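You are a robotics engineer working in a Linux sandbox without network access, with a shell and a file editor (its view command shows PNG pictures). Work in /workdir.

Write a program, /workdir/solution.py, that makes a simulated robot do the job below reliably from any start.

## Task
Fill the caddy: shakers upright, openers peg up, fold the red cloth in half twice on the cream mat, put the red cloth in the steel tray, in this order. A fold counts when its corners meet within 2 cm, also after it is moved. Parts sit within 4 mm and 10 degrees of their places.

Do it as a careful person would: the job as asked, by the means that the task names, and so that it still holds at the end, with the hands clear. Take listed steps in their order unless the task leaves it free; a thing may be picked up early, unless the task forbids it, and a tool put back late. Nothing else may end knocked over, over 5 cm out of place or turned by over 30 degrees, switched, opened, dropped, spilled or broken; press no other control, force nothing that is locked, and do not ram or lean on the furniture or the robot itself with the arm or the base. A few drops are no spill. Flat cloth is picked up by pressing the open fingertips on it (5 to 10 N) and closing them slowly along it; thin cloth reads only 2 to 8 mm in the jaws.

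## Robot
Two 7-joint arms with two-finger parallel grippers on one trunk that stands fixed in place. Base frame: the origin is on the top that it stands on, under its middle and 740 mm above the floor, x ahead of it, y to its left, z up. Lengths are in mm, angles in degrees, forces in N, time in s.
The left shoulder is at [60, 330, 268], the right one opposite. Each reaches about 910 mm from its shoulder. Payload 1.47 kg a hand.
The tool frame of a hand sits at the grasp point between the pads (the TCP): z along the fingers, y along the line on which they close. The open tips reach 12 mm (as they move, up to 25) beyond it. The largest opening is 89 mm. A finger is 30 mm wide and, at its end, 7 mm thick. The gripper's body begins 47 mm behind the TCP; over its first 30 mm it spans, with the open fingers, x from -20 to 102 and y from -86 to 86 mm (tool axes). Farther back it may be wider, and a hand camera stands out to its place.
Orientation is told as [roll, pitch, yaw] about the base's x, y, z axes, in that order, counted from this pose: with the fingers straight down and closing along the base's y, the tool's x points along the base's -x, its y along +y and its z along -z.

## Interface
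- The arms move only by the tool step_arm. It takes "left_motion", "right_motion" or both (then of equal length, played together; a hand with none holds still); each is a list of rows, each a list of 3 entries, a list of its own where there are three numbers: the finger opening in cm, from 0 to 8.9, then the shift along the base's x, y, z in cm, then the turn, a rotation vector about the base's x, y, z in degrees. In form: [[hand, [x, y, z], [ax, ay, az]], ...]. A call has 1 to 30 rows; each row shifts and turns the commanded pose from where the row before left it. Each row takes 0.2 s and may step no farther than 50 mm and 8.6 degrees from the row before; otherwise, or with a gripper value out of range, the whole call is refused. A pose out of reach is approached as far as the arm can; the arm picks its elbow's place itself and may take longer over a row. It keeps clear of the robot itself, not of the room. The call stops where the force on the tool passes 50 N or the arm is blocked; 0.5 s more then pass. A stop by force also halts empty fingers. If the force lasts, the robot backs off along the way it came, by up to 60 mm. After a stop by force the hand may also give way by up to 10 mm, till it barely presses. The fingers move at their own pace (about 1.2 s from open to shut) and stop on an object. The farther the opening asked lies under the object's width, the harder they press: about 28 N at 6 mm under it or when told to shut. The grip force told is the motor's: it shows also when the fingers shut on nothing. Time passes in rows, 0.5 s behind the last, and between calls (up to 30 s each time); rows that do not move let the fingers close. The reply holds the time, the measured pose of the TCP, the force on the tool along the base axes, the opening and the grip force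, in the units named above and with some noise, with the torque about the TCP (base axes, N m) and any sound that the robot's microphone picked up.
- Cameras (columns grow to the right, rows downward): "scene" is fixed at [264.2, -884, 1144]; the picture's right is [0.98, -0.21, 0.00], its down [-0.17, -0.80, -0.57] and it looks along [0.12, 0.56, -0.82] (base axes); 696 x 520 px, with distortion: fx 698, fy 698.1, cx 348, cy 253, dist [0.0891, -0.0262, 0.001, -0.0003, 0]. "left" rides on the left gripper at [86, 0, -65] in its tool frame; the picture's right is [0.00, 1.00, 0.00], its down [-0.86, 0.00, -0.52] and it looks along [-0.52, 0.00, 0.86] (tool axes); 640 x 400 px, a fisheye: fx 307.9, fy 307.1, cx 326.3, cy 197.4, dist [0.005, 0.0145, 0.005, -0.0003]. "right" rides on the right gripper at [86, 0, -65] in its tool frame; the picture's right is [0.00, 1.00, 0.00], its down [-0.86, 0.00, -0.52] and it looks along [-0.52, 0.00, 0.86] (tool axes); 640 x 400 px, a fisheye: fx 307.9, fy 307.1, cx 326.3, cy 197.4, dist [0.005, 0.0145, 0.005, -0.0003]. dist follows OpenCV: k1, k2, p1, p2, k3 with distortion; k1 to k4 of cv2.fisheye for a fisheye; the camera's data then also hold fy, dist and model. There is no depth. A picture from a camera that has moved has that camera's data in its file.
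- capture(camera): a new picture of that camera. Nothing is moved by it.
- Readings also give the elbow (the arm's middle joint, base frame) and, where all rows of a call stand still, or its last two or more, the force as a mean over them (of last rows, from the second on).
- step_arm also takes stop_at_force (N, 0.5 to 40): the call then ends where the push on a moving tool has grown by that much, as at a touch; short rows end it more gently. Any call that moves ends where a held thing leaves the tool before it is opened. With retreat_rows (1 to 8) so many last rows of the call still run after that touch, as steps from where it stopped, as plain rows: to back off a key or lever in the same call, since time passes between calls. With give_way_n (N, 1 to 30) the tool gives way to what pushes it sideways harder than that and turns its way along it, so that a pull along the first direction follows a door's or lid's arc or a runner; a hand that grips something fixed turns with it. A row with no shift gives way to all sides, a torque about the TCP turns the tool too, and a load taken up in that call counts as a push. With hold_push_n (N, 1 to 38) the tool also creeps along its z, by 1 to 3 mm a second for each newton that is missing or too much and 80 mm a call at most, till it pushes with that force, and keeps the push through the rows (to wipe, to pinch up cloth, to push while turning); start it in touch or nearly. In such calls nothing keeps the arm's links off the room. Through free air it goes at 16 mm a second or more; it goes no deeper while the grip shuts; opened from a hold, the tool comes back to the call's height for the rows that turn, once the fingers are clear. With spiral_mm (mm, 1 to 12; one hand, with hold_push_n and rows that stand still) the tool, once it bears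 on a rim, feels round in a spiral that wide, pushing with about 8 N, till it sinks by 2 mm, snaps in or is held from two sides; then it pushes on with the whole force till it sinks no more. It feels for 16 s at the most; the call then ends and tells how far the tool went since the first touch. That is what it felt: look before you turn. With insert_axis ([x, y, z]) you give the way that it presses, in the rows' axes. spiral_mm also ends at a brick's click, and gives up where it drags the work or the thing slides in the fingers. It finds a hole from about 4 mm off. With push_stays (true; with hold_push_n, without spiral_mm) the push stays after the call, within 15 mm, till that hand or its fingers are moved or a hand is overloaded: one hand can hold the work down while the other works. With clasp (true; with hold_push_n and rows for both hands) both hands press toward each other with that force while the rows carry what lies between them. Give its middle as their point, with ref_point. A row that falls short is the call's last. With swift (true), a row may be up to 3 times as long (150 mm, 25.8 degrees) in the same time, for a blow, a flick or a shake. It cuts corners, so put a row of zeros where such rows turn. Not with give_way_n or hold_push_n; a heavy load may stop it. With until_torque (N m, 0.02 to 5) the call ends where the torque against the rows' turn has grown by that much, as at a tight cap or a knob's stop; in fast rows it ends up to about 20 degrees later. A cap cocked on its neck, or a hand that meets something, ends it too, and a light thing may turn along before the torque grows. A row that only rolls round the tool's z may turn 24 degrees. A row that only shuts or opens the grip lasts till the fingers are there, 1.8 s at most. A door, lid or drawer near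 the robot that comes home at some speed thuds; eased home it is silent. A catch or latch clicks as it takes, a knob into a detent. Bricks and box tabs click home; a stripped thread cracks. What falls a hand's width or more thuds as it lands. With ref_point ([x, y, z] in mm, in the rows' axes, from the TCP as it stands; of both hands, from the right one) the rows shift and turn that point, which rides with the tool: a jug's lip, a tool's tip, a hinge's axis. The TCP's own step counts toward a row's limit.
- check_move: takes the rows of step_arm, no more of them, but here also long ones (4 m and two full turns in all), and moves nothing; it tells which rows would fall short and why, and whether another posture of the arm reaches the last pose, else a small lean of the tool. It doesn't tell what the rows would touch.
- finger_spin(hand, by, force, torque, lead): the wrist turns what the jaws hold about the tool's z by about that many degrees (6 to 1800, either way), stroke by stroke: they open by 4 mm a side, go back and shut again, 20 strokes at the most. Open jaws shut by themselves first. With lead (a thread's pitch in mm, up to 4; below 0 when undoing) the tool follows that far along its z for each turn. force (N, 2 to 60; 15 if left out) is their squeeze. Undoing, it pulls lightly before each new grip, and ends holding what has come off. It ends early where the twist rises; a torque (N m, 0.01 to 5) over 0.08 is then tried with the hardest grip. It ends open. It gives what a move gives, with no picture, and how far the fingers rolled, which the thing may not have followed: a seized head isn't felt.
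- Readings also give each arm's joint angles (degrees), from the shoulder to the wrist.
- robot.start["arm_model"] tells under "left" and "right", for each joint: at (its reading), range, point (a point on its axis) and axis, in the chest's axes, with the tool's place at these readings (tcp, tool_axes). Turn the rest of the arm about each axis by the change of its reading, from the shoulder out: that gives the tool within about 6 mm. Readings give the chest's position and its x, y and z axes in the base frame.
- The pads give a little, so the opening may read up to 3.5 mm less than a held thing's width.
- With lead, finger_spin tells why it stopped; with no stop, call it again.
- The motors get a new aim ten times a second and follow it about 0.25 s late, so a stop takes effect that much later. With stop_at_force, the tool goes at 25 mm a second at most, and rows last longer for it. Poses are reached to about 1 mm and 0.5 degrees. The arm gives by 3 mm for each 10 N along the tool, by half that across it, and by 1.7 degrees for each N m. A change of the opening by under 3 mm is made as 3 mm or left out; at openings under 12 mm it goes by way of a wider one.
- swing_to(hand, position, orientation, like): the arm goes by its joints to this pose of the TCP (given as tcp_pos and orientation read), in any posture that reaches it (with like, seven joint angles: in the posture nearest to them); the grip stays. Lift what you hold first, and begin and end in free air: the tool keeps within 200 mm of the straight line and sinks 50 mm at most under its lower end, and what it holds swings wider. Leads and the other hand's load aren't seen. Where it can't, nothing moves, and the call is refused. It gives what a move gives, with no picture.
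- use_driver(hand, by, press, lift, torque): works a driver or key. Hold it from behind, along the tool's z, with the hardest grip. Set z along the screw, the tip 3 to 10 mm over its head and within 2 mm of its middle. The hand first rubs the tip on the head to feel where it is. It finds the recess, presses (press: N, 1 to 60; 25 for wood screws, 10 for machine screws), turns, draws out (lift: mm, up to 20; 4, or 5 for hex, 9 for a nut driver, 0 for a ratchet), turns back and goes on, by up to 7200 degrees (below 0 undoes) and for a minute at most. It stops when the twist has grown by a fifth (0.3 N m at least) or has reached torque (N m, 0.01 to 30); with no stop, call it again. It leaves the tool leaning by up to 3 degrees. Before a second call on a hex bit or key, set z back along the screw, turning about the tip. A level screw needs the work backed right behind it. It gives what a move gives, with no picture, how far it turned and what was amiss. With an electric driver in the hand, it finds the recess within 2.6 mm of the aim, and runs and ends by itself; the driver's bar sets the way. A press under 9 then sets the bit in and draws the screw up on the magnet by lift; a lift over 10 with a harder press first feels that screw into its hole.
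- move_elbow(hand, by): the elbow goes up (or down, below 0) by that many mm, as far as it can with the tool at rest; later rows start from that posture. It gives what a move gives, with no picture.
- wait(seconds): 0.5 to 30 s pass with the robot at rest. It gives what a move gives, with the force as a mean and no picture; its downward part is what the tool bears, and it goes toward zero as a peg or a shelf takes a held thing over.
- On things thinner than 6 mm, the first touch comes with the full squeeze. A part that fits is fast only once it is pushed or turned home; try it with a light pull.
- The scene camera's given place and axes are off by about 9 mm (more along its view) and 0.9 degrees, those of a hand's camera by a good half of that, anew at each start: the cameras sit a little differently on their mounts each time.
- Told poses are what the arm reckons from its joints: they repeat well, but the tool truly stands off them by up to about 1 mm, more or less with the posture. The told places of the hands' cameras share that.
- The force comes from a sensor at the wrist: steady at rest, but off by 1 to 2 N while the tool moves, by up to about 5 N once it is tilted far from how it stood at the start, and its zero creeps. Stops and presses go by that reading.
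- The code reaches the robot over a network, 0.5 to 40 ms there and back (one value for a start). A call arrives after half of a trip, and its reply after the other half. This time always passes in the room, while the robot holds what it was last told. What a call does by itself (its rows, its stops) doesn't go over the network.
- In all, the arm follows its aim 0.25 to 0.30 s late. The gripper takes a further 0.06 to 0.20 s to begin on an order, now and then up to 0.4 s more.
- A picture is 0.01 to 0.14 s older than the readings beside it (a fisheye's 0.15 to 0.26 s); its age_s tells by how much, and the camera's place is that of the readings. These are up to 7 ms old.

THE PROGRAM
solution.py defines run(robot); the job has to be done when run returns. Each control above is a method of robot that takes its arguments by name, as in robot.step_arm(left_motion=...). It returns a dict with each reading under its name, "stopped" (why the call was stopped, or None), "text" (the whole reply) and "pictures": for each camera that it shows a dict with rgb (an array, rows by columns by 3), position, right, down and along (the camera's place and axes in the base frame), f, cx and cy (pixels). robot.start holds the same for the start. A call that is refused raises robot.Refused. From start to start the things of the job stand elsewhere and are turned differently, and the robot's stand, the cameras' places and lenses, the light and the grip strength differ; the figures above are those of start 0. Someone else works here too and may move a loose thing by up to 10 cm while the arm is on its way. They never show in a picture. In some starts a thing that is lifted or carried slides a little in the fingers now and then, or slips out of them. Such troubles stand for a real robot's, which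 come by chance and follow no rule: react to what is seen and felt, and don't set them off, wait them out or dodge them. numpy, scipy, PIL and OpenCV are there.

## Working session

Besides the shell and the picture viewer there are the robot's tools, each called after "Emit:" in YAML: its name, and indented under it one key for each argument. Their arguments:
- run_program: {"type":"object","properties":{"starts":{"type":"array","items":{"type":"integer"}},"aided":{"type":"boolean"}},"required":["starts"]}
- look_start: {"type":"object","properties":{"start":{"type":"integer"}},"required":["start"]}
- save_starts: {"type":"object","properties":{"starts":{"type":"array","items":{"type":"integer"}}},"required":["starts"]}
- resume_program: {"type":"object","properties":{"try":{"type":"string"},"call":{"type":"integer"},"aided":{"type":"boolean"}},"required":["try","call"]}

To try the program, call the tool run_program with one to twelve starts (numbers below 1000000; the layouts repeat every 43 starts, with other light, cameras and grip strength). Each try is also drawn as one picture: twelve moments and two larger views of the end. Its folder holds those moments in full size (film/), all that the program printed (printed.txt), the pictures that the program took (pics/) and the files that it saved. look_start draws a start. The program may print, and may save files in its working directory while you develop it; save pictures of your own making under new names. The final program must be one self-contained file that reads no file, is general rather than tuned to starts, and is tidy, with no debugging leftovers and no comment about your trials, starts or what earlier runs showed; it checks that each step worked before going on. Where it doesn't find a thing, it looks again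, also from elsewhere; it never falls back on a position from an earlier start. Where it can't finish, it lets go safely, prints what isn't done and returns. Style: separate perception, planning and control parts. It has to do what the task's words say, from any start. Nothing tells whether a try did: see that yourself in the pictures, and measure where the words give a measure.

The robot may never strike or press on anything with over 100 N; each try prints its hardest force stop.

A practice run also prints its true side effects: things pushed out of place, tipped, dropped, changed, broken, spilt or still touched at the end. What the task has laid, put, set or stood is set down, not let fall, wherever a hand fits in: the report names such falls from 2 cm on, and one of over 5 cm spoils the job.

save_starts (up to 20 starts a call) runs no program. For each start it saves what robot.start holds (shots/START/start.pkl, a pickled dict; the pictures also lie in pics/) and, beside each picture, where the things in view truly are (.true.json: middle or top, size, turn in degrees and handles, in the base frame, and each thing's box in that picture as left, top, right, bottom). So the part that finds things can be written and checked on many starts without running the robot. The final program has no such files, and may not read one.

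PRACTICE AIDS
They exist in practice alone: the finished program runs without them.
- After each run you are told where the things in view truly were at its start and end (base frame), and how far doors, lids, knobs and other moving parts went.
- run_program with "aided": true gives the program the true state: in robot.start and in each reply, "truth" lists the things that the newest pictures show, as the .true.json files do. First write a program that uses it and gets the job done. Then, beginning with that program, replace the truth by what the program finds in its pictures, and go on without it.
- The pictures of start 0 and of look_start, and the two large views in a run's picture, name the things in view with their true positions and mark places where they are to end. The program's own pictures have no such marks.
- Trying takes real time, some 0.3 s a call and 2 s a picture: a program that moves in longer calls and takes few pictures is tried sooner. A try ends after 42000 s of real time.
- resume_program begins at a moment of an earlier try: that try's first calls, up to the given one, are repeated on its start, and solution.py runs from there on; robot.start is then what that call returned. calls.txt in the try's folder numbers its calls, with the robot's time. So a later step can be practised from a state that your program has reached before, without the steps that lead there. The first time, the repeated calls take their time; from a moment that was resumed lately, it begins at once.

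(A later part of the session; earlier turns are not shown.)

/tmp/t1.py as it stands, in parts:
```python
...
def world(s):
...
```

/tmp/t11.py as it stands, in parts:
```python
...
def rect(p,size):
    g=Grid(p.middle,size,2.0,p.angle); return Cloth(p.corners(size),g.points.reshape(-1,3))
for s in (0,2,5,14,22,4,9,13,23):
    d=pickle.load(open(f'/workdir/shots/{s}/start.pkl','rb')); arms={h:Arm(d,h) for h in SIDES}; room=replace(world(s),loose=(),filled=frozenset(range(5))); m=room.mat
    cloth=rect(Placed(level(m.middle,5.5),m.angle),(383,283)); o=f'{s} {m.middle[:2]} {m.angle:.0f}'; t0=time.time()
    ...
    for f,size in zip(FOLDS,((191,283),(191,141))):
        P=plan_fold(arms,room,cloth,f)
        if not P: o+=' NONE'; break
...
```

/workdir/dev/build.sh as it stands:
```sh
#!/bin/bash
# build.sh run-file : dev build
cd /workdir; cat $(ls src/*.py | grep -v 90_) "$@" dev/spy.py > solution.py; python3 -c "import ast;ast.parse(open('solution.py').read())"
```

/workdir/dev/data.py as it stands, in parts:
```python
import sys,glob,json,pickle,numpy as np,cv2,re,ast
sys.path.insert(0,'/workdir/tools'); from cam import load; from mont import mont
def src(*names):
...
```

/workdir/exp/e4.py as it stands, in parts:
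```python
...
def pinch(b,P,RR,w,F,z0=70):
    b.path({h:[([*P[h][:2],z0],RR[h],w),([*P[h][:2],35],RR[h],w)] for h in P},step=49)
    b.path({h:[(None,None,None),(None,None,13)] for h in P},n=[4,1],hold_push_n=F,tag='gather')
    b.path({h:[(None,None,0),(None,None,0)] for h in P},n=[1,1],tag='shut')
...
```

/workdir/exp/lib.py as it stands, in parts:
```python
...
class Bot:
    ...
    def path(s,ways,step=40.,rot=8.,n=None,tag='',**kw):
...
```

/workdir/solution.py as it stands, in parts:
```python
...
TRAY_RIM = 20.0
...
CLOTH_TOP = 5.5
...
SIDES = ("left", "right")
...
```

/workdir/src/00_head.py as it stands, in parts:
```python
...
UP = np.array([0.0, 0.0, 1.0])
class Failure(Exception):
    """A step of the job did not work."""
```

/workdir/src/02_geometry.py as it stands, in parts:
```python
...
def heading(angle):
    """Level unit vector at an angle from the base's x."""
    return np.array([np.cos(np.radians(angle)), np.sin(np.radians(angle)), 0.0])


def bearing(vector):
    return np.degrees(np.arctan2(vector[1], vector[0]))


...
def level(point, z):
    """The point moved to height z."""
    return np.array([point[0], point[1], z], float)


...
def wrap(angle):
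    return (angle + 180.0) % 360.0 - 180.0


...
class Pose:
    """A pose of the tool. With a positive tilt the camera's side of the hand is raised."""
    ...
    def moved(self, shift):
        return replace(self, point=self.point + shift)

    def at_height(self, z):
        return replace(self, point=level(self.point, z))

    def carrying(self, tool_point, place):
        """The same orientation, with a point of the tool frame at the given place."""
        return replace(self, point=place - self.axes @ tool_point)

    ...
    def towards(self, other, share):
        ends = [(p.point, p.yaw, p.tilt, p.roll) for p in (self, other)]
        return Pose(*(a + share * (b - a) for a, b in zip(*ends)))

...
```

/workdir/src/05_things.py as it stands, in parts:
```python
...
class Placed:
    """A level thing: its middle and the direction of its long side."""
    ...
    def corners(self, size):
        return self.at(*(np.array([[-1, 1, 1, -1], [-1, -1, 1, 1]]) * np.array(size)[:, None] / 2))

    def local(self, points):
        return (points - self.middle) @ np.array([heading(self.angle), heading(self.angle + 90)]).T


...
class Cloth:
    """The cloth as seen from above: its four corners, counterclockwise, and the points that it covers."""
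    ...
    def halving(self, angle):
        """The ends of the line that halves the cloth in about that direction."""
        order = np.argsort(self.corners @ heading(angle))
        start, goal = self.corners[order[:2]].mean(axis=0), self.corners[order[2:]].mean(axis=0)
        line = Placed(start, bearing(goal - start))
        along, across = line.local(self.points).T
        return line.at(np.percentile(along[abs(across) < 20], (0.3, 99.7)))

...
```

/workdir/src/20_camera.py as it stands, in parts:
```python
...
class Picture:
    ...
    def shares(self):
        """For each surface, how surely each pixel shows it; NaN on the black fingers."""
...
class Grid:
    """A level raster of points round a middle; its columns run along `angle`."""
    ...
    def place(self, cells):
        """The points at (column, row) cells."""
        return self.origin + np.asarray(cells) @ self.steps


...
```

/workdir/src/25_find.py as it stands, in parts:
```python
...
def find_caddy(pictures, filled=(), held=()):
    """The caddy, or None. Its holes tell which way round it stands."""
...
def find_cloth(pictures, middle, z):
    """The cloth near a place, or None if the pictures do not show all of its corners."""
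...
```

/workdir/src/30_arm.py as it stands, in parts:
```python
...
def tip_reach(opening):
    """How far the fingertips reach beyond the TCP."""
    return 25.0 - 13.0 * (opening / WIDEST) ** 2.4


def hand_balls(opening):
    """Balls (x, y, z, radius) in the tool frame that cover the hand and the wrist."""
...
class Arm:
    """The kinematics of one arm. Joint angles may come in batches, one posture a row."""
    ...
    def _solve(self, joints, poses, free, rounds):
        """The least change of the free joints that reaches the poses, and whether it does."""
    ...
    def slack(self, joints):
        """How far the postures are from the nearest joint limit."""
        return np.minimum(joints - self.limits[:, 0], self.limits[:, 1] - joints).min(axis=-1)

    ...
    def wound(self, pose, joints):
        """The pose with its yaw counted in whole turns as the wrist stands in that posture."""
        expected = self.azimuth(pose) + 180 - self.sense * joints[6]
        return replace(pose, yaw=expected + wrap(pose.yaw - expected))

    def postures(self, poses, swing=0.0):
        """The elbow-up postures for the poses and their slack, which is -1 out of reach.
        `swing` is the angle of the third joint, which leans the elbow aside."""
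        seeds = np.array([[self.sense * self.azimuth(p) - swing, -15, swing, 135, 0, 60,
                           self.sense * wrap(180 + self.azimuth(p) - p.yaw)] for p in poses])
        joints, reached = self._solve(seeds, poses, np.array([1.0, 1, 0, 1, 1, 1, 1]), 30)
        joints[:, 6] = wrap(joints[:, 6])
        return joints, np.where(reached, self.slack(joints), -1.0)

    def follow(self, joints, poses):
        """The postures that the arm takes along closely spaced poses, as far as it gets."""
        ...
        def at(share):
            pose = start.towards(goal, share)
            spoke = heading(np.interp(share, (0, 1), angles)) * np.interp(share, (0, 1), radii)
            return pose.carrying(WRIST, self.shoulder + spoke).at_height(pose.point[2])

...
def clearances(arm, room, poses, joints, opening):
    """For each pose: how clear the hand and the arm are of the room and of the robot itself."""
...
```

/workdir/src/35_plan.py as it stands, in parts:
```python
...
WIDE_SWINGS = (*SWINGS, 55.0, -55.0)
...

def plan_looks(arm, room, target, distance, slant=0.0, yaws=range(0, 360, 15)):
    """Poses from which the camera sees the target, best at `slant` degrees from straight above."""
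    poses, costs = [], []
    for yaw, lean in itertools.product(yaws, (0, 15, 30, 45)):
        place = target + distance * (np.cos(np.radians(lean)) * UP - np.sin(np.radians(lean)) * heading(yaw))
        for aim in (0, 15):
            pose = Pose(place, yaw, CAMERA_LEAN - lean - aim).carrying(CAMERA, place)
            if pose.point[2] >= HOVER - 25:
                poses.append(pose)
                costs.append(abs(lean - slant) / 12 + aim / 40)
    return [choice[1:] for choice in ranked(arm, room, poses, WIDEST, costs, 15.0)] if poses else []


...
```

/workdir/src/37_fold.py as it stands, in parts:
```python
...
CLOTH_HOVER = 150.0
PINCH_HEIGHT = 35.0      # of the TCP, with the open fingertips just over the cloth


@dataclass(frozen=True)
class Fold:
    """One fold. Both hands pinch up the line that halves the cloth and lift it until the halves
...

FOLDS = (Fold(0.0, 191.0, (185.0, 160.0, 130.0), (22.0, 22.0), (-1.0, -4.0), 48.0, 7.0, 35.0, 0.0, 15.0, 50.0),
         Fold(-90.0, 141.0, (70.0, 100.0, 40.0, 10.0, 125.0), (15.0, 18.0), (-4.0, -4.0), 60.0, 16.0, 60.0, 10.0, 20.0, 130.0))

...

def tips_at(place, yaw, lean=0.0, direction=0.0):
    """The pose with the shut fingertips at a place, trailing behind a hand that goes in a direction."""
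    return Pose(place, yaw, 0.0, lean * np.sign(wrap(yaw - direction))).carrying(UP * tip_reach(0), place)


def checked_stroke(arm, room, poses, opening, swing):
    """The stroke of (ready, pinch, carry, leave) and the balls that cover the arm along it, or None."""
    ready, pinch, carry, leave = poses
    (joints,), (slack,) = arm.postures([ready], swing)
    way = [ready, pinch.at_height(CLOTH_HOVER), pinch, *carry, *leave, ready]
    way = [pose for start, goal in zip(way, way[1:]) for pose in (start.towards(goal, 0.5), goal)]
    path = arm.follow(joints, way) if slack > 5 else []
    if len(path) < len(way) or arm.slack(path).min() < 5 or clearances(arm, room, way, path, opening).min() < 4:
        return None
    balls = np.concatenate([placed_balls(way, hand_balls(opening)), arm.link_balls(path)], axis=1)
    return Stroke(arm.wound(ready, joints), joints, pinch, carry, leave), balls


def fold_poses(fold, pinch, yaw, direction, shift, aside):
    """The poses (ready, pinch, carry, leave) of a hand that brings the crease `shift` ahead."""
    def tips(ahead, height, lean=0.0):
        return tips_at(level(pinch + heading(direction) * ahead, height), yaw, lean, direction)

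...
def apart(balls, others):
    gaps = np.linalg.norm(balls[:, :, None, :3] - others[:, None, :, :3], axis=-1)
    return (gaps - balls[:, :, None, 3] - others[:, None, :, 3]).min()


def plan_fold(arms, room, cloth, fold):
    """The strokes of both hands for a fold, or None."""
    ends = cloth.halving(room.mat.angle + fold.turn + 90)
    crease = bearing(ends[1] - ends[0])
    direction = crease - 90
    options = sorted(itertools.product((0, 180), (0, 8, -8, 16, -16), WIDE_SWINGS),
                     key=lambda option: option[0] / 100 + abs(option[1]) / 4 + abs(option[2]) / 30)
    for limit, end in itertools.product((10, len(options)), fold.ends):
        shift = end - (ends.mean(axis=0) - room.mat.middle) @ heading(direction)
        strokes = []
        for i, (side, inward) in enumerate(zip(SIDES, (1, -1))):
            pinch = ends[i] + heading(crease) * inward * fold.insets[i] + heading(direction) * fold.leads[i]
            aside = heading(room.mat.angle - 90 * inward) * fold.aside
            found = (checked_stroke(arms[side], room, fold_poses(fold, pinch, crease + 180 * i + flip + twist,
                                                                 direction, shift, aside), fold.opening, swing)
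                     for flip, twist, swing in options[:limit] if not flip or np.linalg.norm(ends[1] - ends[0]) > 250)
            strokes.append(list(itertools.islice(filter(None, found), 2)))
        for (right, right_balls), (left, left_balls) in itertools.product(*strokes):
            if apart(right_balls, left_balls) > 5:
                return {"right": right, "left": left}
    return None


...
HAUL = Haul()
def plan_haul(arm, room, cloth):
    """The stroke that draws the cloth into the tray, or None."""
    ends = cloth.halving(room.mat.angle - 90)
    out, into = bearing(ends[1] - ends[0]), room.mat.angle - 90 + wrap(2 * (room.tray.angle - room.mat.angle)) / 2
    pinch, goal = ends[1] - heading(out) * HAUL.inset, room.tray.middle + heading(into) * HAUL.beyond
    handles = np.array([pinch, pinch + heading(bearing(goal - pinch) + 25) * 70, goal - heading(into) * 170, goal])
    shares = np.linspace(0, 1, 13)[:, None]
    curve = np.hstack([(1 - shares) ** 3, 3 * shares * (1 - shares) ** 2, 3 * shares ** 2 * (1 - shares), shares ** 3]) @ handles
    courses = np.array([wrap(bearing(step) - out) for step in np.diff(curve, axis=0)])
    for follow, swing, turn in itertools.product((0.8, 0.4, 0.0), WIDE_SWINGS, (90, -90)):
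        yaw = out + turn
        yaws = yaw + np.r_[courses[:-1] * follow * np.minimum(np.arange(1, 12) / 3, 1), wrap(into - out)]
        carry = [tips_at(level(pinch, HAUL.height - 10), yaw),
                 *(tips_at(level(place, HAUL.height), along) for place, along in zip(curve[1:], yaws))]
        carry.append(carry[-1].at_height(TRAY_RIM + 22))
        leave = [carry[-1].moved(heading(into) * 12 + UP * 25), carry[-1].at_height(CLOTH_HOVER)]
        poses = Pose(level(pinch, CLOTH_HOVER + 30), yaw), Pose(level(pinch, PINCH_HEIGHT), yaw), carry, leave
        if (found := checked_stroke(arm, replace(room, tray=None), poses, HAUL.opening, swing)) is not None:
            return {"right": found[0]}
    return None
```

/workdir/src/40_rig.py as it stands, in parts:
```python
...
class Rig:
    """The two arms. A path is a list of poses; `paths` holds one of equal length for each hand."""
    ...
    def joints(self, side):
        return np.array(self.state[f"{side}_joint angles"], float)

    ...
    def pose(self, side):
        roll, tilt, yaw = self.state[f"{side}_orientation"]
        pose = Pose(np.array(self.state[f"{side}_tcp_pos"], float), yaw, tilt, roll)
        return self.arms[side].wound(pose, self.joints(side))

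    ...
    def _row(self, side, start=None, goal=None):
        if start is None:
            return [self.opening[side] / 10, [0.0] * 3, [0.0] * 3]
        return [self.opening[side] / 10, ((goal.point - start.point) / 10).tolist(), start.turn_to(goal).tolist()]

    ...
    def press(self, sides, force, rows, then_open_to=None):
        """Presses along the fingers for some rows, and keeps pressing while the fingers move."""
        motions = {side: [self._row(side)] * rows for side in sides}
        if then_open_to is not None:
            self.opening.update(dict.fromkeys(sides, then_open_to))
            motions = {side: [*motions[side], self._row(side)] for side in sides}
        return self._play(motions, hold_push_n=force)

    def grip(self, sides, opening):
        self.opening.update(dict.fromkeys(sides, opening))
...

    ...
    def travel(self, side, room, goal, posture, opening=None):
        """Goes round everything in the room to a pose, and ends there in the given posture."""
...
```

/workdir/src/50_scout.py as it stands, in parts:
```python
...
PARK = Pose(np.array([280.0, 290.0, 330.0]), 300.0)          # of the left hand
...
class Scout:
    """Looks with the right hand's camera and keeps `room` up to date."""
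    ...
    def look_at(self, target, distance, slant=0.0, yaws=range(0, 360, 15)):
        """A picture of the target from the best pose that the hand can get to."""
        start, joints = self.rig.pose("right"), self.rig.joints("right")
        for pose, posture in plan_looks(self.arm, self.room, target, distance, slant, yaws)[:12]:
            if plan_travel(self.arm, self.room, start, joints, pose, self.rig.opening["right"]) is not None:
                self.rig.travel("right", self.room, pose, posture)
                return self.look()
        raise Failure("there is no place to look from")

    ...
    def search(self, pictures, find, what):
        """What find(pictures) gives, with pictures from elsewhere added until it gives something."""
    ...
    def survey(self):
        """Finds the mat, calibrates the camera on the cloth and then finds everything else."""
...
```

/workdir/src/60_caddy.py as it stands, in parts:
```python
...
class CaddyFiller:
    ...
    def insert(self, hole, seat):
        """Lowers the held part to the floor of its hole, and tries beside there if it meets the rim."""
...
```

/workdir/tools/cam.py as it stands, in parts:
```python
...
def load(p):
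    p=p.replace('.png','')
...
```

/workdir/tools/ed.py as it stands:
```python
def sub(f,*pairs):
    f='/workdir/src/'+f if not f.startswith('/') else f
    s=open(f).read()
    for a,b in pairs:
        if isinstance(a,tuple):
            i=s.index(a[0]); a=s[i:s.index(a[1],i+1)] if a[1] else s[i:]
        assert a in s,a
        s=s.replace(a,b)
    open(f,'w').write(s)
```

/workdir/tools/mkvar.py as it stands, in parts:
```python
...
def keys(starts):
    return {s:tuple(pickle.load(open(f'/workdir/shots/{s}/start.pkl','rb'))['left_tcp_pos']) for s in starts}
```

```bash
cd /workdir; python3 - <<'E'
import sys; sys.path.insert(0,'/workdir/tools')
from ed import sub
sub('37_fold.py',
('PINCH_HEIGHT = 35.0      # of the TCP, with the open fingertips just over the cloth\n','PINCH_HEIGHT = 35.0      # of the TCP, with the open fingertips just over the cloth\nLET_GO = 25.0            # the opening at which the fingers leave the cloth\n'),
('def checked_stroke(arm, room, poses, opening, swing):','def checked_stroke(arm, room, poses, swing):'),
('way, path, opening).min() < 4','way, path, LET_GO).min() < 4'),('hand_balls(opening)','hand_balls(LET_GO)'),
('direction, shift, aside), fold.opening, swing)','direction, shift, aside), swing)'),('poses, HAUL.opening, swing','poses, swing'))
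E
python3 /tmp/t11.py
```

```text
0 [429.  30.] 0
    r:y90 s0 j7 117 l:y-90 s0 j7 110 end[ 190. -120.] NONE 4.8
2 [429. -20.] 0
    r:y90 s0 j7 111 l:y-90 s0 j7 116 end[ 190. -120.] NONE 7.6
5 [379. -20.] 0
    r:y90 s0 j7 114 l:y-90 s0 j7 120 end[ 190. -120.] NONE 6.9
14 [379.  30.] 0
    r:y90 s0 j7 121 l:y-90 s0 j7 112 end[ 190. -120.] NONE 4.4
22 [429. -70.] 0
    r:y90 s0 j7 104 l:y-90 s0 j7 122 end[ 190. -120.] NONE 9.7
4 [353. -29.] 45
    r:y90 s0 j7 69 l:y90 s0 j7 10 end[ 190. -120.] NONE 4.3
9 [282. -29.] 45
    r:y90 s0 j7 73 l:y90 s0 j7 23 end[ 190. -120.] NONE 4.9
13 [282.  42.] 45
    r:y90 s0 j7 81 l:y90 s0 j7 15 end[ 190. -120.] NONE 4.6
23 [282.  42.] 45
    r:y90 s0 j7 81 l:y90 s0 j7 15 end[ 190. -120.] NONE 4.8
```

```bash
cd /workdir; cat > /tmp/t12.py <<'E'
exec(open('/tmp/t11.py').read().split("for s in (0")[0])
s=0
d=pickle.load(open(f'/workdir/shots/{s}/start.pkl','rb')); arms={h:Arm(d,h) for h in SIDES}; room=replace(world(s),loose=(),filled=frozenset(range(5))); m=room.mat
cloth=rect(Placed(level(m.at(90),8),m.angle),(191,283)); fold=FOLDS[1]
ends=cloth.halving(m.angle); B=[]
for i,(side,inward) in enumerate(zip(SIDES,(1,-1))):
    arm=arms[side]; pinch=ends[i]+heading(0)*inward*fold.insets[i]; ready,pinch,carry,leave=fold_poses(fold,pinch,180*i,-90,70,heading(-90*inward)*130)
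    (joints,), (slack,) = arm.postures([ready], 0)
    way = [ready, pinch.at_height(CLOTH_HOVER), pinch, *carry, *leave, ready]
    way = [pose for start, goal in zip(way, way[1:]) for pose in (start.towards(goal, 0.5), goal)]
    path=arm.follow(joints,way); print(side,joints.round(),slack,len(path),len(way),arm.slack(path).round(),clearances(arm,room,way[:len(path)],path,25).round())
E
python3 /tmp/t12.py
```

```text
right [  31.   -2.    0.  127.    0.   55. -149.] 26.28641068640104 11 20 [33. 40. 40. 41. 41. 41. 46. 51. 49. 47. 31.] [169. 186. 182.  40. 130. 173. 171. 155. 163. 170. 191.]
left [18. 20.  0. 99. -0. 61. 18.] 82.15144774654152 15 20 [87. 86. 82. 77. 78. 80. 84. 81. 83. 84. 79. 58. 54. 49. 40.] [69. 69. 69. 40. 69. 69. 69. 69. 69. 69. 69. 69. 52. 28. 62.]
```

```bash
cd /workdir; cat >> /tmp/t12.py <<'E'
    for p,j in zip(way[8:],list(path[8:])+[None]): print('  ',p.point.round(),p.yaw,p.roll,None if j is None else j.round())
    print(arm._solve(path[-1][None],[way[len(path)]],np.ones(7),4), arm._solve(path[-1][None],[way[len(path)]],np.ones(7),10))
E
python3 /tmp/t12.py
```

```text
right [  31.   -2.    0.  127.    0.   55. -149.] 26.28641068640104 11 20 [33. 40. 40. 41. 41. 41. 46. 51. 49. 47. 31.] [169. 186. 182.  40. 130. 173. 171. 155. 163. 170. 191.]
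   [438. 141. 166.] 0.0 0.0 [  45.   29.    8.   88.   -4.   63. -126.]
   [438. 111. 151.] 0 0.0 [  43.   25.    7.   96.   -4.   59. -128.]
   [438.  41.  98.] 0.0 10.0 [  33.   17.   10.  120.    8.   36. -144.]
   [438. -29.  45.] 0 20.0 None
(array([[  17.28686231,   16.98130886,   18.43136143,  134.26492277,
          32.30769383,   21.10153945, -174.98709023]]), array([ True])) (array([[  17.28686147,   16.9813113 ,   18.43135975,  134.26492424,
          32.307692  ,   21.10153828, -174.98709208]]), array([ True]))
left [18. 20.  0. 99. -0. 61. 18.] 82.15144774654152 15 20 [87. 86. 82. 77. 78. 80. 84. 81. 83. 84. 79. 58. 54. 49. 40.] [69. 69. 69. 40. 69. 69. 69. 69. 69. 69. 69. 69. 52. 28. 62.]
   [597. 141. 166.] 180.0 0.0 [18. 22.  2. 98. -1. 60. 20.]
   [597. 111. 151.] 180 -0.0 [20. 25.  3. 97. -1. 58. 23.]
   [597.  41.  98.] 180.0 -10.0 [ 30.  39.   2.  83. -11.  64.  37.]
   [597. -29.  45.] 180 -20.0 [ 39.  60.   0.  55. -16.  78.  44.]
   [597. -39.  41.] 180.0 -20.0 [ 40.  62.   0.  51. -16.  80.  44.]
   [597. -49.  37.] 180 -20.0 [ 41.  65.   0.  46. -15.  82.  45.]
   [597. -61.  47.] 180.0 -20.0 [ 41.  70.   0.  37. -15.  87.  44.]
   [597. -74.  57.] 180 -20.0 None
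(array([[ 43.53943668,  69.75584261,  -4.24754569,  35.22539392,
        -10.66071448,  88.60446827,  43.21664736]]), array([False])) (array([[ 43.55658636,  82.79547269, -12.17630941,  11.40516117,
         -2.86616391,  99.20475989,  40.34134602]]), array([False]))
```

```bash
cd /workdir; python3 - <<'E'
import sys; sys.path.insert(0,'/workdir/tools')
from ed import sub
sub('37_fold.py',
(('def plan_fold','@dataclass(frozen=True)\nclass Haul'),'''def plan_hands(arms, room, ends, fold, shift):
    """The strokes that lay the line between two ends down `shift` ahead of where it is, or None."""
    crease = bearing(ends[1] - ends[0])
    flips = (0, 180) if np.linalg.norm(ends[1] - ends[0]) > 250 else (0,)
    options = sorted(itertools.product(flips, (0, 8, -8), WIDE_SWINGS),
                     key=lambda option: option[0] / 100 + abs(option[1]) / 4 + abs(option[2]) / 30)
    strokes = []
    for i, (side, inward) in enumerate(zip(SIDES, (1, -1))):
        pinch = ends[i] + heading(crease) * inward * fold.insets[i] + heading(crease - 90) * fold.leads[i]
        aside = heading(room.mat.angle - 90 * inward) * fold.aside
        found = (checked_stroke(arms[side], room, fold_poses(fold, pinch, crease + 180 * i + flip + twist,
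                                                             crease - 90, shift, aside), swing)
                 for flip, twist, swing in options)
        strokes.append(list(itertools.islice(filter(None, found), 2)))
        if not strokes[-1]:
            return None
    for (right, right_balls), (left, left_balls) in itertools.product(*strokes):
        if apart(right_balls, left_balls) > 5:
            return {"right": right, "left": left}
    return None


def plan_fold(arms, room, cloth, fold, *later):
    """The strokes of both hands for a fold that leaves the later folds possible, or None."""
    ends = cloth.halving(room.mat.angle + fold.turn + 90)
    direction = bearing(ends[1] - ends[0]) - 90
    for end in fold.ends:
        shift = end - (ends.mean(axis=0) - room.mat.middle) @ heading(direction)
        strokes = plan_hands(arms, room, ends, fold, shift)
        box = Placed(ends.mean(axis=0) + heading(direction) * (shift - fold.flap / 2), direction)
        size = (fold.flap, np.linalg.norm(ends[1] - ends[0]))
        folded = Cloth(box.corners(size), Grid(box.middle, size, 2.0, direction).points.reshape(-1, 3))
        if strokes is not None and (not later or plan_fold(arms, room, folded, *later) is not None):
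            return strokes
    return None


'''),
('(185.0, 160.0, 130.0)','(160.0, 120.0, 80.0, 185.0, 40.0)'),('(70.0, 100.0, 40.0, 10.0, 125.0)','(50.0, 10.0, 90.0, 130.0)'))
E
sed -i 's/P=plan_fold(arms,room,cloth,f)/P=plan_fold(arms,room,cloth,*FOLDS[FOLDS.index(f):])/' /tmp/t11.py; python3 /tmp/t11.py
```

```text
0 [429.  30.] 0 NONE 10.7
2 [429. -20.] 0
    r:y90 s0 j7 111 l:y-90 s0 j7 116 end[  45. -120.]
    r:y0 s-25 j7 -127 l:y-180 s0 j7 29 end[-139. -135.]
    r:y-180 s0 j7 34 end[ 217. -335.][-180, -160, -140, -121, -123, -126, -130, -134, -140, -147, -155, -165, -179, -179] 15.5
5 [379. -20.] 0
    r:y90 s0 j7 114 l:y-90 s0 j7 120 end[ 125. -120.]
    r:y0 s-55 j7 -110 l:y172 s25 j7 21 end[ -59. -135.]
    r:y-180 s0 j7 31 end[ 208. -322.][-180, -162, -143, -126, -128, -131, -135, -141, -148, -156, -163, -170, -179, -179] 6.3
14 [379.  30.] 0 NONE 7.7
22 [429. -70.] 0
    r:y90 s0 j7 104 l:y-90 s0 j7 122 end[  45. -120.]
    r:y0 s-25 j7 -133 l:y-180 s0 j7 34 end[-139.  -95.]
    r:y-180 s0 j7 32 end[ 187. -315.][-180, -161, -143, -126, -128, -131, -135, -139, -145, -151, -159, -167, -180, -180] 12.8
4 [353. -29.] 45
    r:y90 s0 j7 69 l:y90 s0 j7 10 end[ 125. -120.]
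    r:y8 s55 j7 135 l:y-180 s0 j7 81 end[-58. -94.]
    NOHAUL 4.6
9 [282. -29.] 45
    r:y90 s0 j7 73 l:y90 s0 j7 23 end[ 165. -120.]
    r:y8 s55 j7 136 l:y-180 s0 j7 81 end[ -18. -134.]
    r:y-180 s0 j7 -6 end[ 202. -325.][-180, -164, -147, -131, -133, -137, -142, -148, -155, -162, -169, -174, 179, 179] 3.0
13 [282.  42.] 45
    r:y90 s0 j7 81 l:y90 s0 j7 15 end[ 125. -120.]
    r:y-8 s-55 j7 -151 l:y-180 s0 j7 77 end[-60. -54.]
    r:y-180 s0 j7 11 end[ 211. -330.][-180, -165, -151, -138, -141, -143, -147, -151, -155, -160, -166, -173, 177, 177] 2.5
23 [282.  42.] 45
    r:y90 s0 j7 81 l:y90 s0 j7 15 end[ 125. -120.]
    r:y-8 s-55 j7 -151 l:y-180 s0 j7 77 end[-60. -54.]
    r:y-180 s0 j7 11 end[ 173. -335.][-180, -167, -155, -144, -147, -150, -153, -157, -160, -165, -169, -173, -180, -180] 2.7
```

```bash
cd /workdir; sed -i 's/^for s in (0,2/FOLDS=(FOLDS[0],replace(FOLDS[1],lean=float(sys.argv[1])))\nfor s in (0,2/; s/+str(\[round(wrap(p.yaw-m.angle)) for p in P\[.right.\].carry\])//' /tmp/t11.py; (python3 /tmp/t11.py 0 > /tmp/o1 & python3 /tmp/t11.py 10 > /tmp/o2; wait); paste <(cut -c1-80 /tmp/o1) /tmp/o2 | expand -t 72
```

```text
0 [429.  30.] 0 NONE 5.8                                                0 [429.  30.] 0 NONE 6.1
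2 [429. -20.] 0                                                         2 [429. -20.] 0
    r:y90 s0 j7 111 l:y-90 s0 j7 116 end[ 125. -120.]                       r:y90 s0 j7 111 l:y-90 s0 j7 116 end[ 125. -120.]
    r:y0 s0 j7 -149 l:y-180 s25 j7 29 end[ -59. -126.]                      r:y-8 s0 j7 -141 l:y-180 s25 j7 29 end[ -60. -130.]
    r:y-180 s0 j7 28 end[ 217. -335.] 3.8                                   r:y-180 s0 j7 28 end[ 217. -335.] 5.2
5 [379. -20.] 0                                                         5 [379. -20.] 0
    r:y90 s0 j7 114 l:y-90 s0 j7 120 end[ 165. -120.]                       r:y90 s0 j7 114 l:y-90 s0 j7 120 end[ 165. -120.]
    r:y0 s0 j7 -148 l:y-180 s25 j7 29 end[ -19. -126.]                      r:y0 s-55 j7 -122 l:y-180 s25 j7 29 end[ -19. -130.]
    r:y-180 s0 j7 29 end[ 208. -322.] 2.3                                   r:y-180 s0 j7 29 end[ 208. -322.] 2.8
14 [379.  30.] 0                                                        14 [379.  30.] 0
    r:y90 s0 j7 121 l:y-90 s0 j7 112 end[  45. -120.]                       r:y90 s0 j7 121 l:y-90 s0 j7 112 end[  45. -120.]
    r:y0 s0 j7 -128 l:y-180 s-25 j7 33 end[-139. -126.]                     r:y0 s0 j7 -128 l:y-180 s-25 j7 33 end[-139. -130.]
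    r:y-180 s0 j7 45 end[ 209. -336.] 7.0                                   r:y-180 s0 j7 45 end[ 209. -336.] 6.8
22 [429. -70.] 0                                                        22 [429. -70.] 0
    r:y90 s0 j7 104 l:y-90 s0 j7 122 end[ 125. -120.]                       r:y90 s0 j7 104 l:y-90 s0 j7 122 end[  85. -120.]
    r:y0 s0 j7 -157 l:y-180 s25 j7 35 end[-59. -86.]                        r:y0 s-25 j7 -140 l:y-180 s25 j7 36 end[-99. -90.]
    r:y-180 s0 j7 27 end[ 187. -315.] 4.6                                   r:y-180 s0 j7 29 end[ 187. -315.] 6.9
4 [353. -29.] 45                                                        4 [353. -29.] 45
    r:y90 s0 j7 69 l:y90 s0 j7 10 end[  85. -120.]                          r:y90 s0 j7 69 l:y90 s0 j7 10 end[ 125. -120.]
    r:y-8 s-55 j7 -164 l:y-180 s0 j7 88 end[-99. -46.]                      r:y8 s55 j7 135 l:y-180 s0 j7 81 end[-58. -90.]
    NOHAUL 6.2                                                              NOHAUL 5.9
9 [282. -29.] 45                                                        9 [282. -29.] 45
    r:y90 s0 j7 73 l:y90 s0 j7 23 end[ 165. -120.]                          r:y90 s0 j7 73 l:y90 s0 j7 23 end[ 125. -120.]
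    r:y8 s55 j7 136 l:y-180 s0 j7 81 end[ -19. -126.]                       r:y0 s-55 j7 -158 l:y-180 s0 j7 89 end[-59. -90.]
    r:y-180 s0 j7 -6 end[ 202. -325.] 3.9                                   r:y-180 s0 j7 -1 end[ 202. -325.] 4.6
13 [282.  42.] 45                                                       13 [282.  42.] 45
    r:y90 s0 j7 81 l:y90 s0 j7 15 end[ 125. -120.]                          r:y90 s0 j7 81 l:y90 s0 j7 15 end[ 125. -120.]
    r:y-8 s-25 j7 -167 l:y-180 s0 j7 77 end[-59. -46.]                      r:y-8 s-55 j7 -151 l:y-180 s0 j7 77 end[-60. -50.]
    r:y-180 s0 j7 11 end[ 211. -330.] 2.8                                   r:y-180 s0 j7 11 end[ 211. -330.] 2.2
23 [282.  42.] 45                                                       23 [282.  42.] 45
    r:y90 s0 j7 81 l:y90 s0 j7 15 end[ 125. -120.]                          r:y90 s0 j7 81 l:y90 s0 j7 15 end[ 125. -120.]
    r:y-8 s-25 j7 -167 l:y-180 s0 j7 77 end[-59. -46.]                      r:y-8 s-55 j7 -151 l:y-180 s0 j7 77 end[-60. -50.]
    r:y-180 s0 j7 11 end[ 173. -335.] 2.2                                   r:y-180 s0 j7 11 end[ 173. -335.] 1.5
```

```bash
cd /workdir; python3 - <<'E'
import sys; sys.path.insert(0,'/workdir/tools')
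from ed import sub
sub('37_fold.py',('filter(None, found), 2)','filter(None, found), 5)'),('(50.0, 10.0, 90.0, 130.0)','(90.0, 125.0, 50.0, 10.0)'),('60.0, 10.0, 20.0, 130.0)','60.0, 10.0, 10.0, 130.0)'))
E
(python3 /tmp/t11.py 0 > /tmp/o1 & python3 /tmp/t11.py 10 > /tmp/o2; wait); paste <(cut -c1-80 /tmp/o1) /tmp/o2 | expand -t 72
```

```text
0 [429.  30.] 0                                                         0 [429.  30.] 0
    r:y90 s0 j7 117 l:y-90 s0 j7 110 end[ 165. -120.]                       r:y90 s0 j7 117 l:y-90 s0 j7 110 end[ 165. -120.]
    r:y0 s0 j7 -146 l:y-180 s55 j7 33 end[ -19. -121.]                      r:y0 s0 j7 -146 l:y-180 s55 j7 33 end[ -19. -125.]
    r:y-180 s0 j7 31 end[ 209. -326.] 3.8                                   r:y-180 s0 j7 31 end[ 209. -326.] 2.8
2 [429. -20.] 0                                                         2 [429. -20.] 0
    r:y90 s0 j7 111 l:y-90 s0 j7 116 end[ 165. -120.]                       r:y90 s0 j7 111 l:y-90 s0 j7 116 end[ 165. -120.]
    r:y0 s0 j7 -152 l:y-180 s55 j7 40 end[-19. -86.]                        r:y0 s25 j7 -157 l:y-180 s55 j7 40 end[-19. -90.]
    r:y-180 s0 j7 30 end[ 217. -335.] 2.2                                   r:y-180 s0 j7 30 end[ 217. -335.] 1.9
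5 [379. -20.] 0                                                         5 [379. -20.] 0
    r:y90 s0 j7 114 l:y-90 s0 j7 120 end[ 165. -120.]                       r:y90 s0 j7 114 l:y-90 s0 j7 120 end[ 165. -120.]
    r:y0 s0 j7 -148 l:y-180 s55 j7 37 end[-19. -86.]                        r:y0 s0 j7 -148 l:y-180 s55 j7 37 end[-19. -90.]
    r:y-180 s0 j7 33 end[ 208. -322.] 2.2                                   r:y-180 s0 j7 33 end[ 208. -322.] 2.0
14 [379.  30.] 0                                                        14 [379.  30.] 0
    r:y90 s0 j7 121 l:y-90 s0 j7 112 end[ 165. -120.]                       r:y90 s0 j7 121 l:y-90 s0 j7 112 end[ 165. -120.]
    r:y0 s0 j7 -142 l:y-180 s55 j7 28 end[ -19. -121.]                      r:y0 s0 j7 -142 l:y-180 s55 j7 28 end[ -19. -125.]
    r:y-180 s0 j7 35 end[ 209. -336.] 2.8                                   r:y-180 s0 j7 35 end[ 209. -336.] 2.9
22 [429. -70.] 0                                                        22 [429. -70.] 0
    r:y90 s0 j7 104 l:y-90 s0 j7 122 end[ 165. -120.]                       r:y90 s0 j7 104 l:y-90 s0 j7 122 end[ 165. -120.]
    r:y0 s0 j7 -159 l:y-180 s55 j7 46 end[-19. -46.]                        r:y-8 s0 j7 -151 l:y172 s55 j7 38 end[-20. -50.]
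    r:y-180 s0 j7 29 end[ 187. -315.] 5.2                                   r:y-180 s0 j7 29 end[ 187. -315.] 6.0
4 [353. -29.] 45                                                        4 [353. -29.] 45
    r:y90 s0 j7 69 l:y90 s0 j7 10 end[  85. -120.]                          r:y90 s0 j7 69 l:y90 s0 j7 10 end[ 125. -120.]
    r:y-0 s55 j7 131 l:y-180 s0 j7 88 end[-99. -86.]                        r:y8 s55 j7 135 l:y-180 s0 j7 81 end[-58. -90.]
    NOHAUL 6.4                                                              NOHAUL 4.7
9 [282. -29.] 45                                                        9 [282. -29.] 45
    r:y90 s0 j7 73 l:y90 s0 j7 23 end[ 165. -120.]                          r:y90 s0 j7 73 l:y90 s0 j7 23 end[ 125. -120.]
    r:y8 s55 j7 136 l:y-180 s0 j7 81 end[ -19. -121.]                       r:y0 s-55 j7 -158 l:y-180 s0 j7 89 end[-59. -90.]
    r:y-180 s0 j7 -6 end[ 202. -325.] 2.4                                   r:y-180 s0 j7 -1 end[ 202. -325.] 4.0
13 [282.  42.] 45                                                       13 [282.  42.] 45
    r:y90 s0 j7 81 l:y90 s0 j7 15 end[ 125. -120.]                          r:y90 s0 j7 81 l:y90 s0 j7 15 end[ 125. -120.]
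    r:y-8 s-55 j7 -151 l:y-180 s0 j7 77 end[ -59. -121.]                    r:y-8 s-55 j7 -151 l:y-180 s0 j7 77 end[-60. -90.]
    r:y-180 s0 j7 1 end[ 211. -330.] 3.4                                    r:y180 s0 j7 6 end[ 211. -330.] 3.0
23 [282.  42.] 45                                                       23 [282.  42.] 45
    r:y90 s0 j7 81 l:y90 s0 j7 15 end[ 125. -120.]                          r:y90 s0 j7 81 l:y90 s0 j7 15 end[ 125. -120.]
    r:y-8 s-55 j7 -151 l:y-180 s0 j7 77 end[ -59. -121.]                    r:y-8 s-55 j7 -151 l:y-180 s0 j7 77 end[-60. -90.]
    r:y-180 s0 j7 1 end[ 173. -335.] 4.7                                    r:y180 s0 j7 6 end[ 173. -335.] 4.0
```

```bash
cd /workdir; python3 - <<'E'
import sys; sys.path.insert(0,'/workdir/tools')
from ed import sub
sub('37_fold.py',
(('    for follow, swing, turn in',None),'''    for tilt, swing, turn in itertools.product((0, 10, 20), WIDE_SWINGS, (90, -90)):
        yaw = out + turn
        yaws = yaw + np.r_[courses[:-1] * np.minimum(np.arange(1, 12) / 4, 0.8), wrap(into - out)]
        tilts = shares[1:, 0] ** 2 * tilt * np.sign(heading(yaw) @ (arm.shoulder - goal))     # for more reach
        carry = [tips_at(level(pinch, HAUL.height - 10), yaw),
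                 *(tips_at(level(place, HAUL.height), *angles) for place, *angles in zip(curve[1:], yaws, tilts))]
        carry.append(carry[-1].at_height(TRAY_RIM + 22))
        leave = [carry[-1].moved(heading(into) * 12 + UP * 25), carry[-1].at_height(CLOTH_HOVER - 30)]
        poses = Pose(level(pinch, CLOTH_HOVER + 30), yaw), Pose(level(pinch, PINCH_HEIGHT), yaw), carry, leave
        if (found := checked_stroke(arm, replace(room, tray=None), poses, swing)) is not None:
            return {"right": found[0]}
    return None
'''),
(('def tips_at','def checked_stroke'),'''def tips_at(place, yaw, tilt=0.0, roll=0.0):
    """The pose with the shut fingertips at a place."""
    return Pose(place, yaw, tilt, roll).carrying(UP * tip_reach(0), place)


'''),
('height), yaw, lean, direction)','height), yaw, roll=lean * np.sign(wrap(yaw - direction)))'))
sub('35_plan.py',('slant=0.0, yaws=range(0, 360, 15)):\n    """Poses from which the camera sees the target, best at `slant` degrees from straight above."""',
'yaws, aims):\n    """Poses from which the camera sees the target, best from straight above. By the aims it may\n    look past the target, which brings that out of the way of the fingers."""'),
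('for aim in (0, 15):','for aim in aims:'),('abs(lean - slant) / 12','lean / 12'))
sub('50_scout.py',('distance, slant=0.0, yaws=range(0, 360, 15)):','distance, yaws=range(0, 360, 15), aims=(0, 15)):'),('target, distance, slant, yaws)','target, distance, yaws, aims)'))
E
cat > src/70_cloth.py <<'E'


# ---------------------------------------------------------------- control: folding the cloth

class ClothFolder:
    """Folds the cloth twice with both hands and draws it into the tray with the right one."""

    def __init__(self, rig, scout):
        self.rig, self.scout, self.room = rig, scout, scout.room
        self.cloth = None

    def measure(self, near, folds):
        """Looks at the cloth, which lies near a place and has been folded so many times."""
        distance, turn, height = ((450.0, 90, CLOTH_TOP), (350.0, 0, 9.0), (300.0, 90, 11.0))[folds]
        pictures = [self.scout.look_at(near, distance, self.room.mat.angle + turn + np.array([0, 180, -15, 15, 165, 195]), (15,))]
        self.cloth = self.scout.search(pictures, lambda seen: find_cloth(seen, near, height), "the cloth")
        print("  cloth", self.room.mat.local(self.cloth.corners).round(1).tolist(), self.cloth.size(self.room.mat.angle).round(1))

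    def fold(self, number):
        fold = FOLDS[number]
        strokes = plan_fold(self.rig.arms, self.room, self.cloth, *FOLDS[number:])
        if strokes is None:
            raise Failure("the hands cannot get at the cloth")
        self.work(strokes, fold.opening, fold.force)
        (posture,), _ = self.rig.arms["left"].postures([PARK])
        self.rig.travel("left", self.room, self.rig.arms["left"].wound(PARK, posture), posture)
        crease = np.mean([stroke.carry[-1].point for stroke in strokes.values()], axis=0)
        self.measure(level(crease - heading(self.room.mat.angle + fold.turn) * fold.flap / 2, 0), number + 1)

    def haul(self):
        strokes = plan_haul(self.rig.arms["right"], self.room, self.cloth)
        if strokes is None:
            raise Failure("the hand cannot bring the cloth to the tray")
        self.work(strokes, HAUL.opening, HAUL.force)
        self.measure(level(self.room.tray.middle, 0), 2)

    def work(self, strokes, opening, force):
        """Pinches the cloth up, carries it and lets it go."""
        rig = self.rig

        def move(path_of, **options):
            rig.move({side: path_of(stroke) for side, stroke in strokes.items()}, **options)

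        for side, stroke in strokes.items():
            rig.travel(side, self.room, stroke.ready, stroke.joints, opening)
        self.probe(strokes)
        move(lambda stroke: [stroke.pinch.at_height(CLOTH_HOVER), stroke.pinch.moved(UP * 35)])
        move(lambda stroke: [stroke.pinch], step=20.0)
        rig.press(strokes, force, 4, then_open_to=13.0)
        rig.grip(strokes, 0.0)
        move(lambda stroke: stroke.carry[:1], step=15.0, still=1)
        move(lambda stroke: stroke.carry[1:], step=28.0)
        rig.grip(strokes, LET_GO)
        move(lambda stroke: stroke.leave[:1], step=16.0)
        move(lambda stroke: [*stroke.leave[1:], stroke.ready][:len(strokes)], step=35.0)

    def probe(self, strokes):
        pass
E
cat > dev/r3.py <<'E'


def cloth_truth(room):
    t=[t for t in SPY.truth if t['name']=='red cloth']
    if not t: return None
    o=np.array(t[0]['own_corners'],float); o=np.c_[o[:,:2],np.zeros(4)]
    return room.mat.local(o), t[0]
class DevFolder(ClothFolder):
    def measure(self,near,folds):
        super().measure(near,folds); c,t=cloth_truth(self.room); self.stage=getattr(self,'stage',-1)+1
        print('  TRUE',self.stage,c.round(1).tolist(),'top',t['top_z'],'centre',self.room.mat.local(np.array(t['centre'])).round(0) if 'centre' in t else '')
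        pickle.dump(dict(v=VARIANT,c=c,seen=self.room.mat.local(self.cloth.corners),t=t,mat=(self.room.mat.middle,self.room.mat.angle),tray=self.room.mat.local(self.room.tray.middle)),open(f'stage{self.stage}.pkl','wb'))
    def probe(self,strokes):
        rows={}
        for side,k in strokes.items():
            way=[self.rig.pose(side),k.pinch.at_height(CLOTH_HOVER),k.pinch,*k.carry,*k.leave]
            rows[side+'_motion']=[self.rig._row(side,a,b) for a,b in zip(way,way[1:])]
        r=self.rig.robot._r.check_move(**rows); print('  CHECK',r['text'][:300].replace('\n',' / '),[k for k in r if k not in('text',)][:8])
def run(robot):
    global FOLDS,HAUL,VARIANT
    VARIANT=v=VAR[tuple(robot.start['left_tcp_pos'])]; print(v)
    FOLDS=(replace(FOLDS[0],**v.get('f1',{})),replace(FOLDS[1],**v.get('f2',{}))); HAUL=replace(HAUL,**v.get('h',{}))
    rig = Rig(robot); scout = Scout(rig)
    scout.find_parts=lambda pictures: setattr(scout.room,'caddy',find_caddy(pictures))
    scout.survey()
    pickle.dump((scout.mount, scout.table), open('mount.pkl','wb'))
    f=DevFolder(rig,scout); f.measure(level(scout.room.mat.middle,0),0); f.fold(0); f.fold(1); f.haul()
    print('Done', rig.state['time'])
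E
cat > dev/var.py <<'E'
import pickle,sys
def write(table,out='/workdir/dev/_var.py'):
    V={tuple(pickle.load(open(f'/workdir/shots/{s}/start.pkl','rb'))['left_tcp_pos']):dict(v,start=s) for s,v in table.items()}
    assert len(V)==len(table); open(out,'w').write('\nVAR='+repr(V)+'\n'); print(list(table))
E
python3 - <<'E'
import sys; sys.path.insert(0,'/workdir/dev')
from var import write
T={}
for i,s in enumerate((0,2,5,14,22,1,4,9,13,7,12,23)):
    F=(10,16,22)[i%3]; br=((35,0),(60,10))[i//3%2]; lead=(0,-4)[(i//6+i)%2]
    T[s]=dict(f2=dict(force=F,brush=br[0],drag=br[1],leads=(lead,lead)),h=(dict(inset=22,opening=60),dict(inset=12,opening=50))[(i//2)%2])
write(T)
E
python3 /tmp/t11.py 10 | grep -c NO; dev/build.sh dev/_var.py dev/r3.py
```

```text
[0, 2, 5, 14, 22, 1, 4, 9, 13, 7, 12, 23]
0
```

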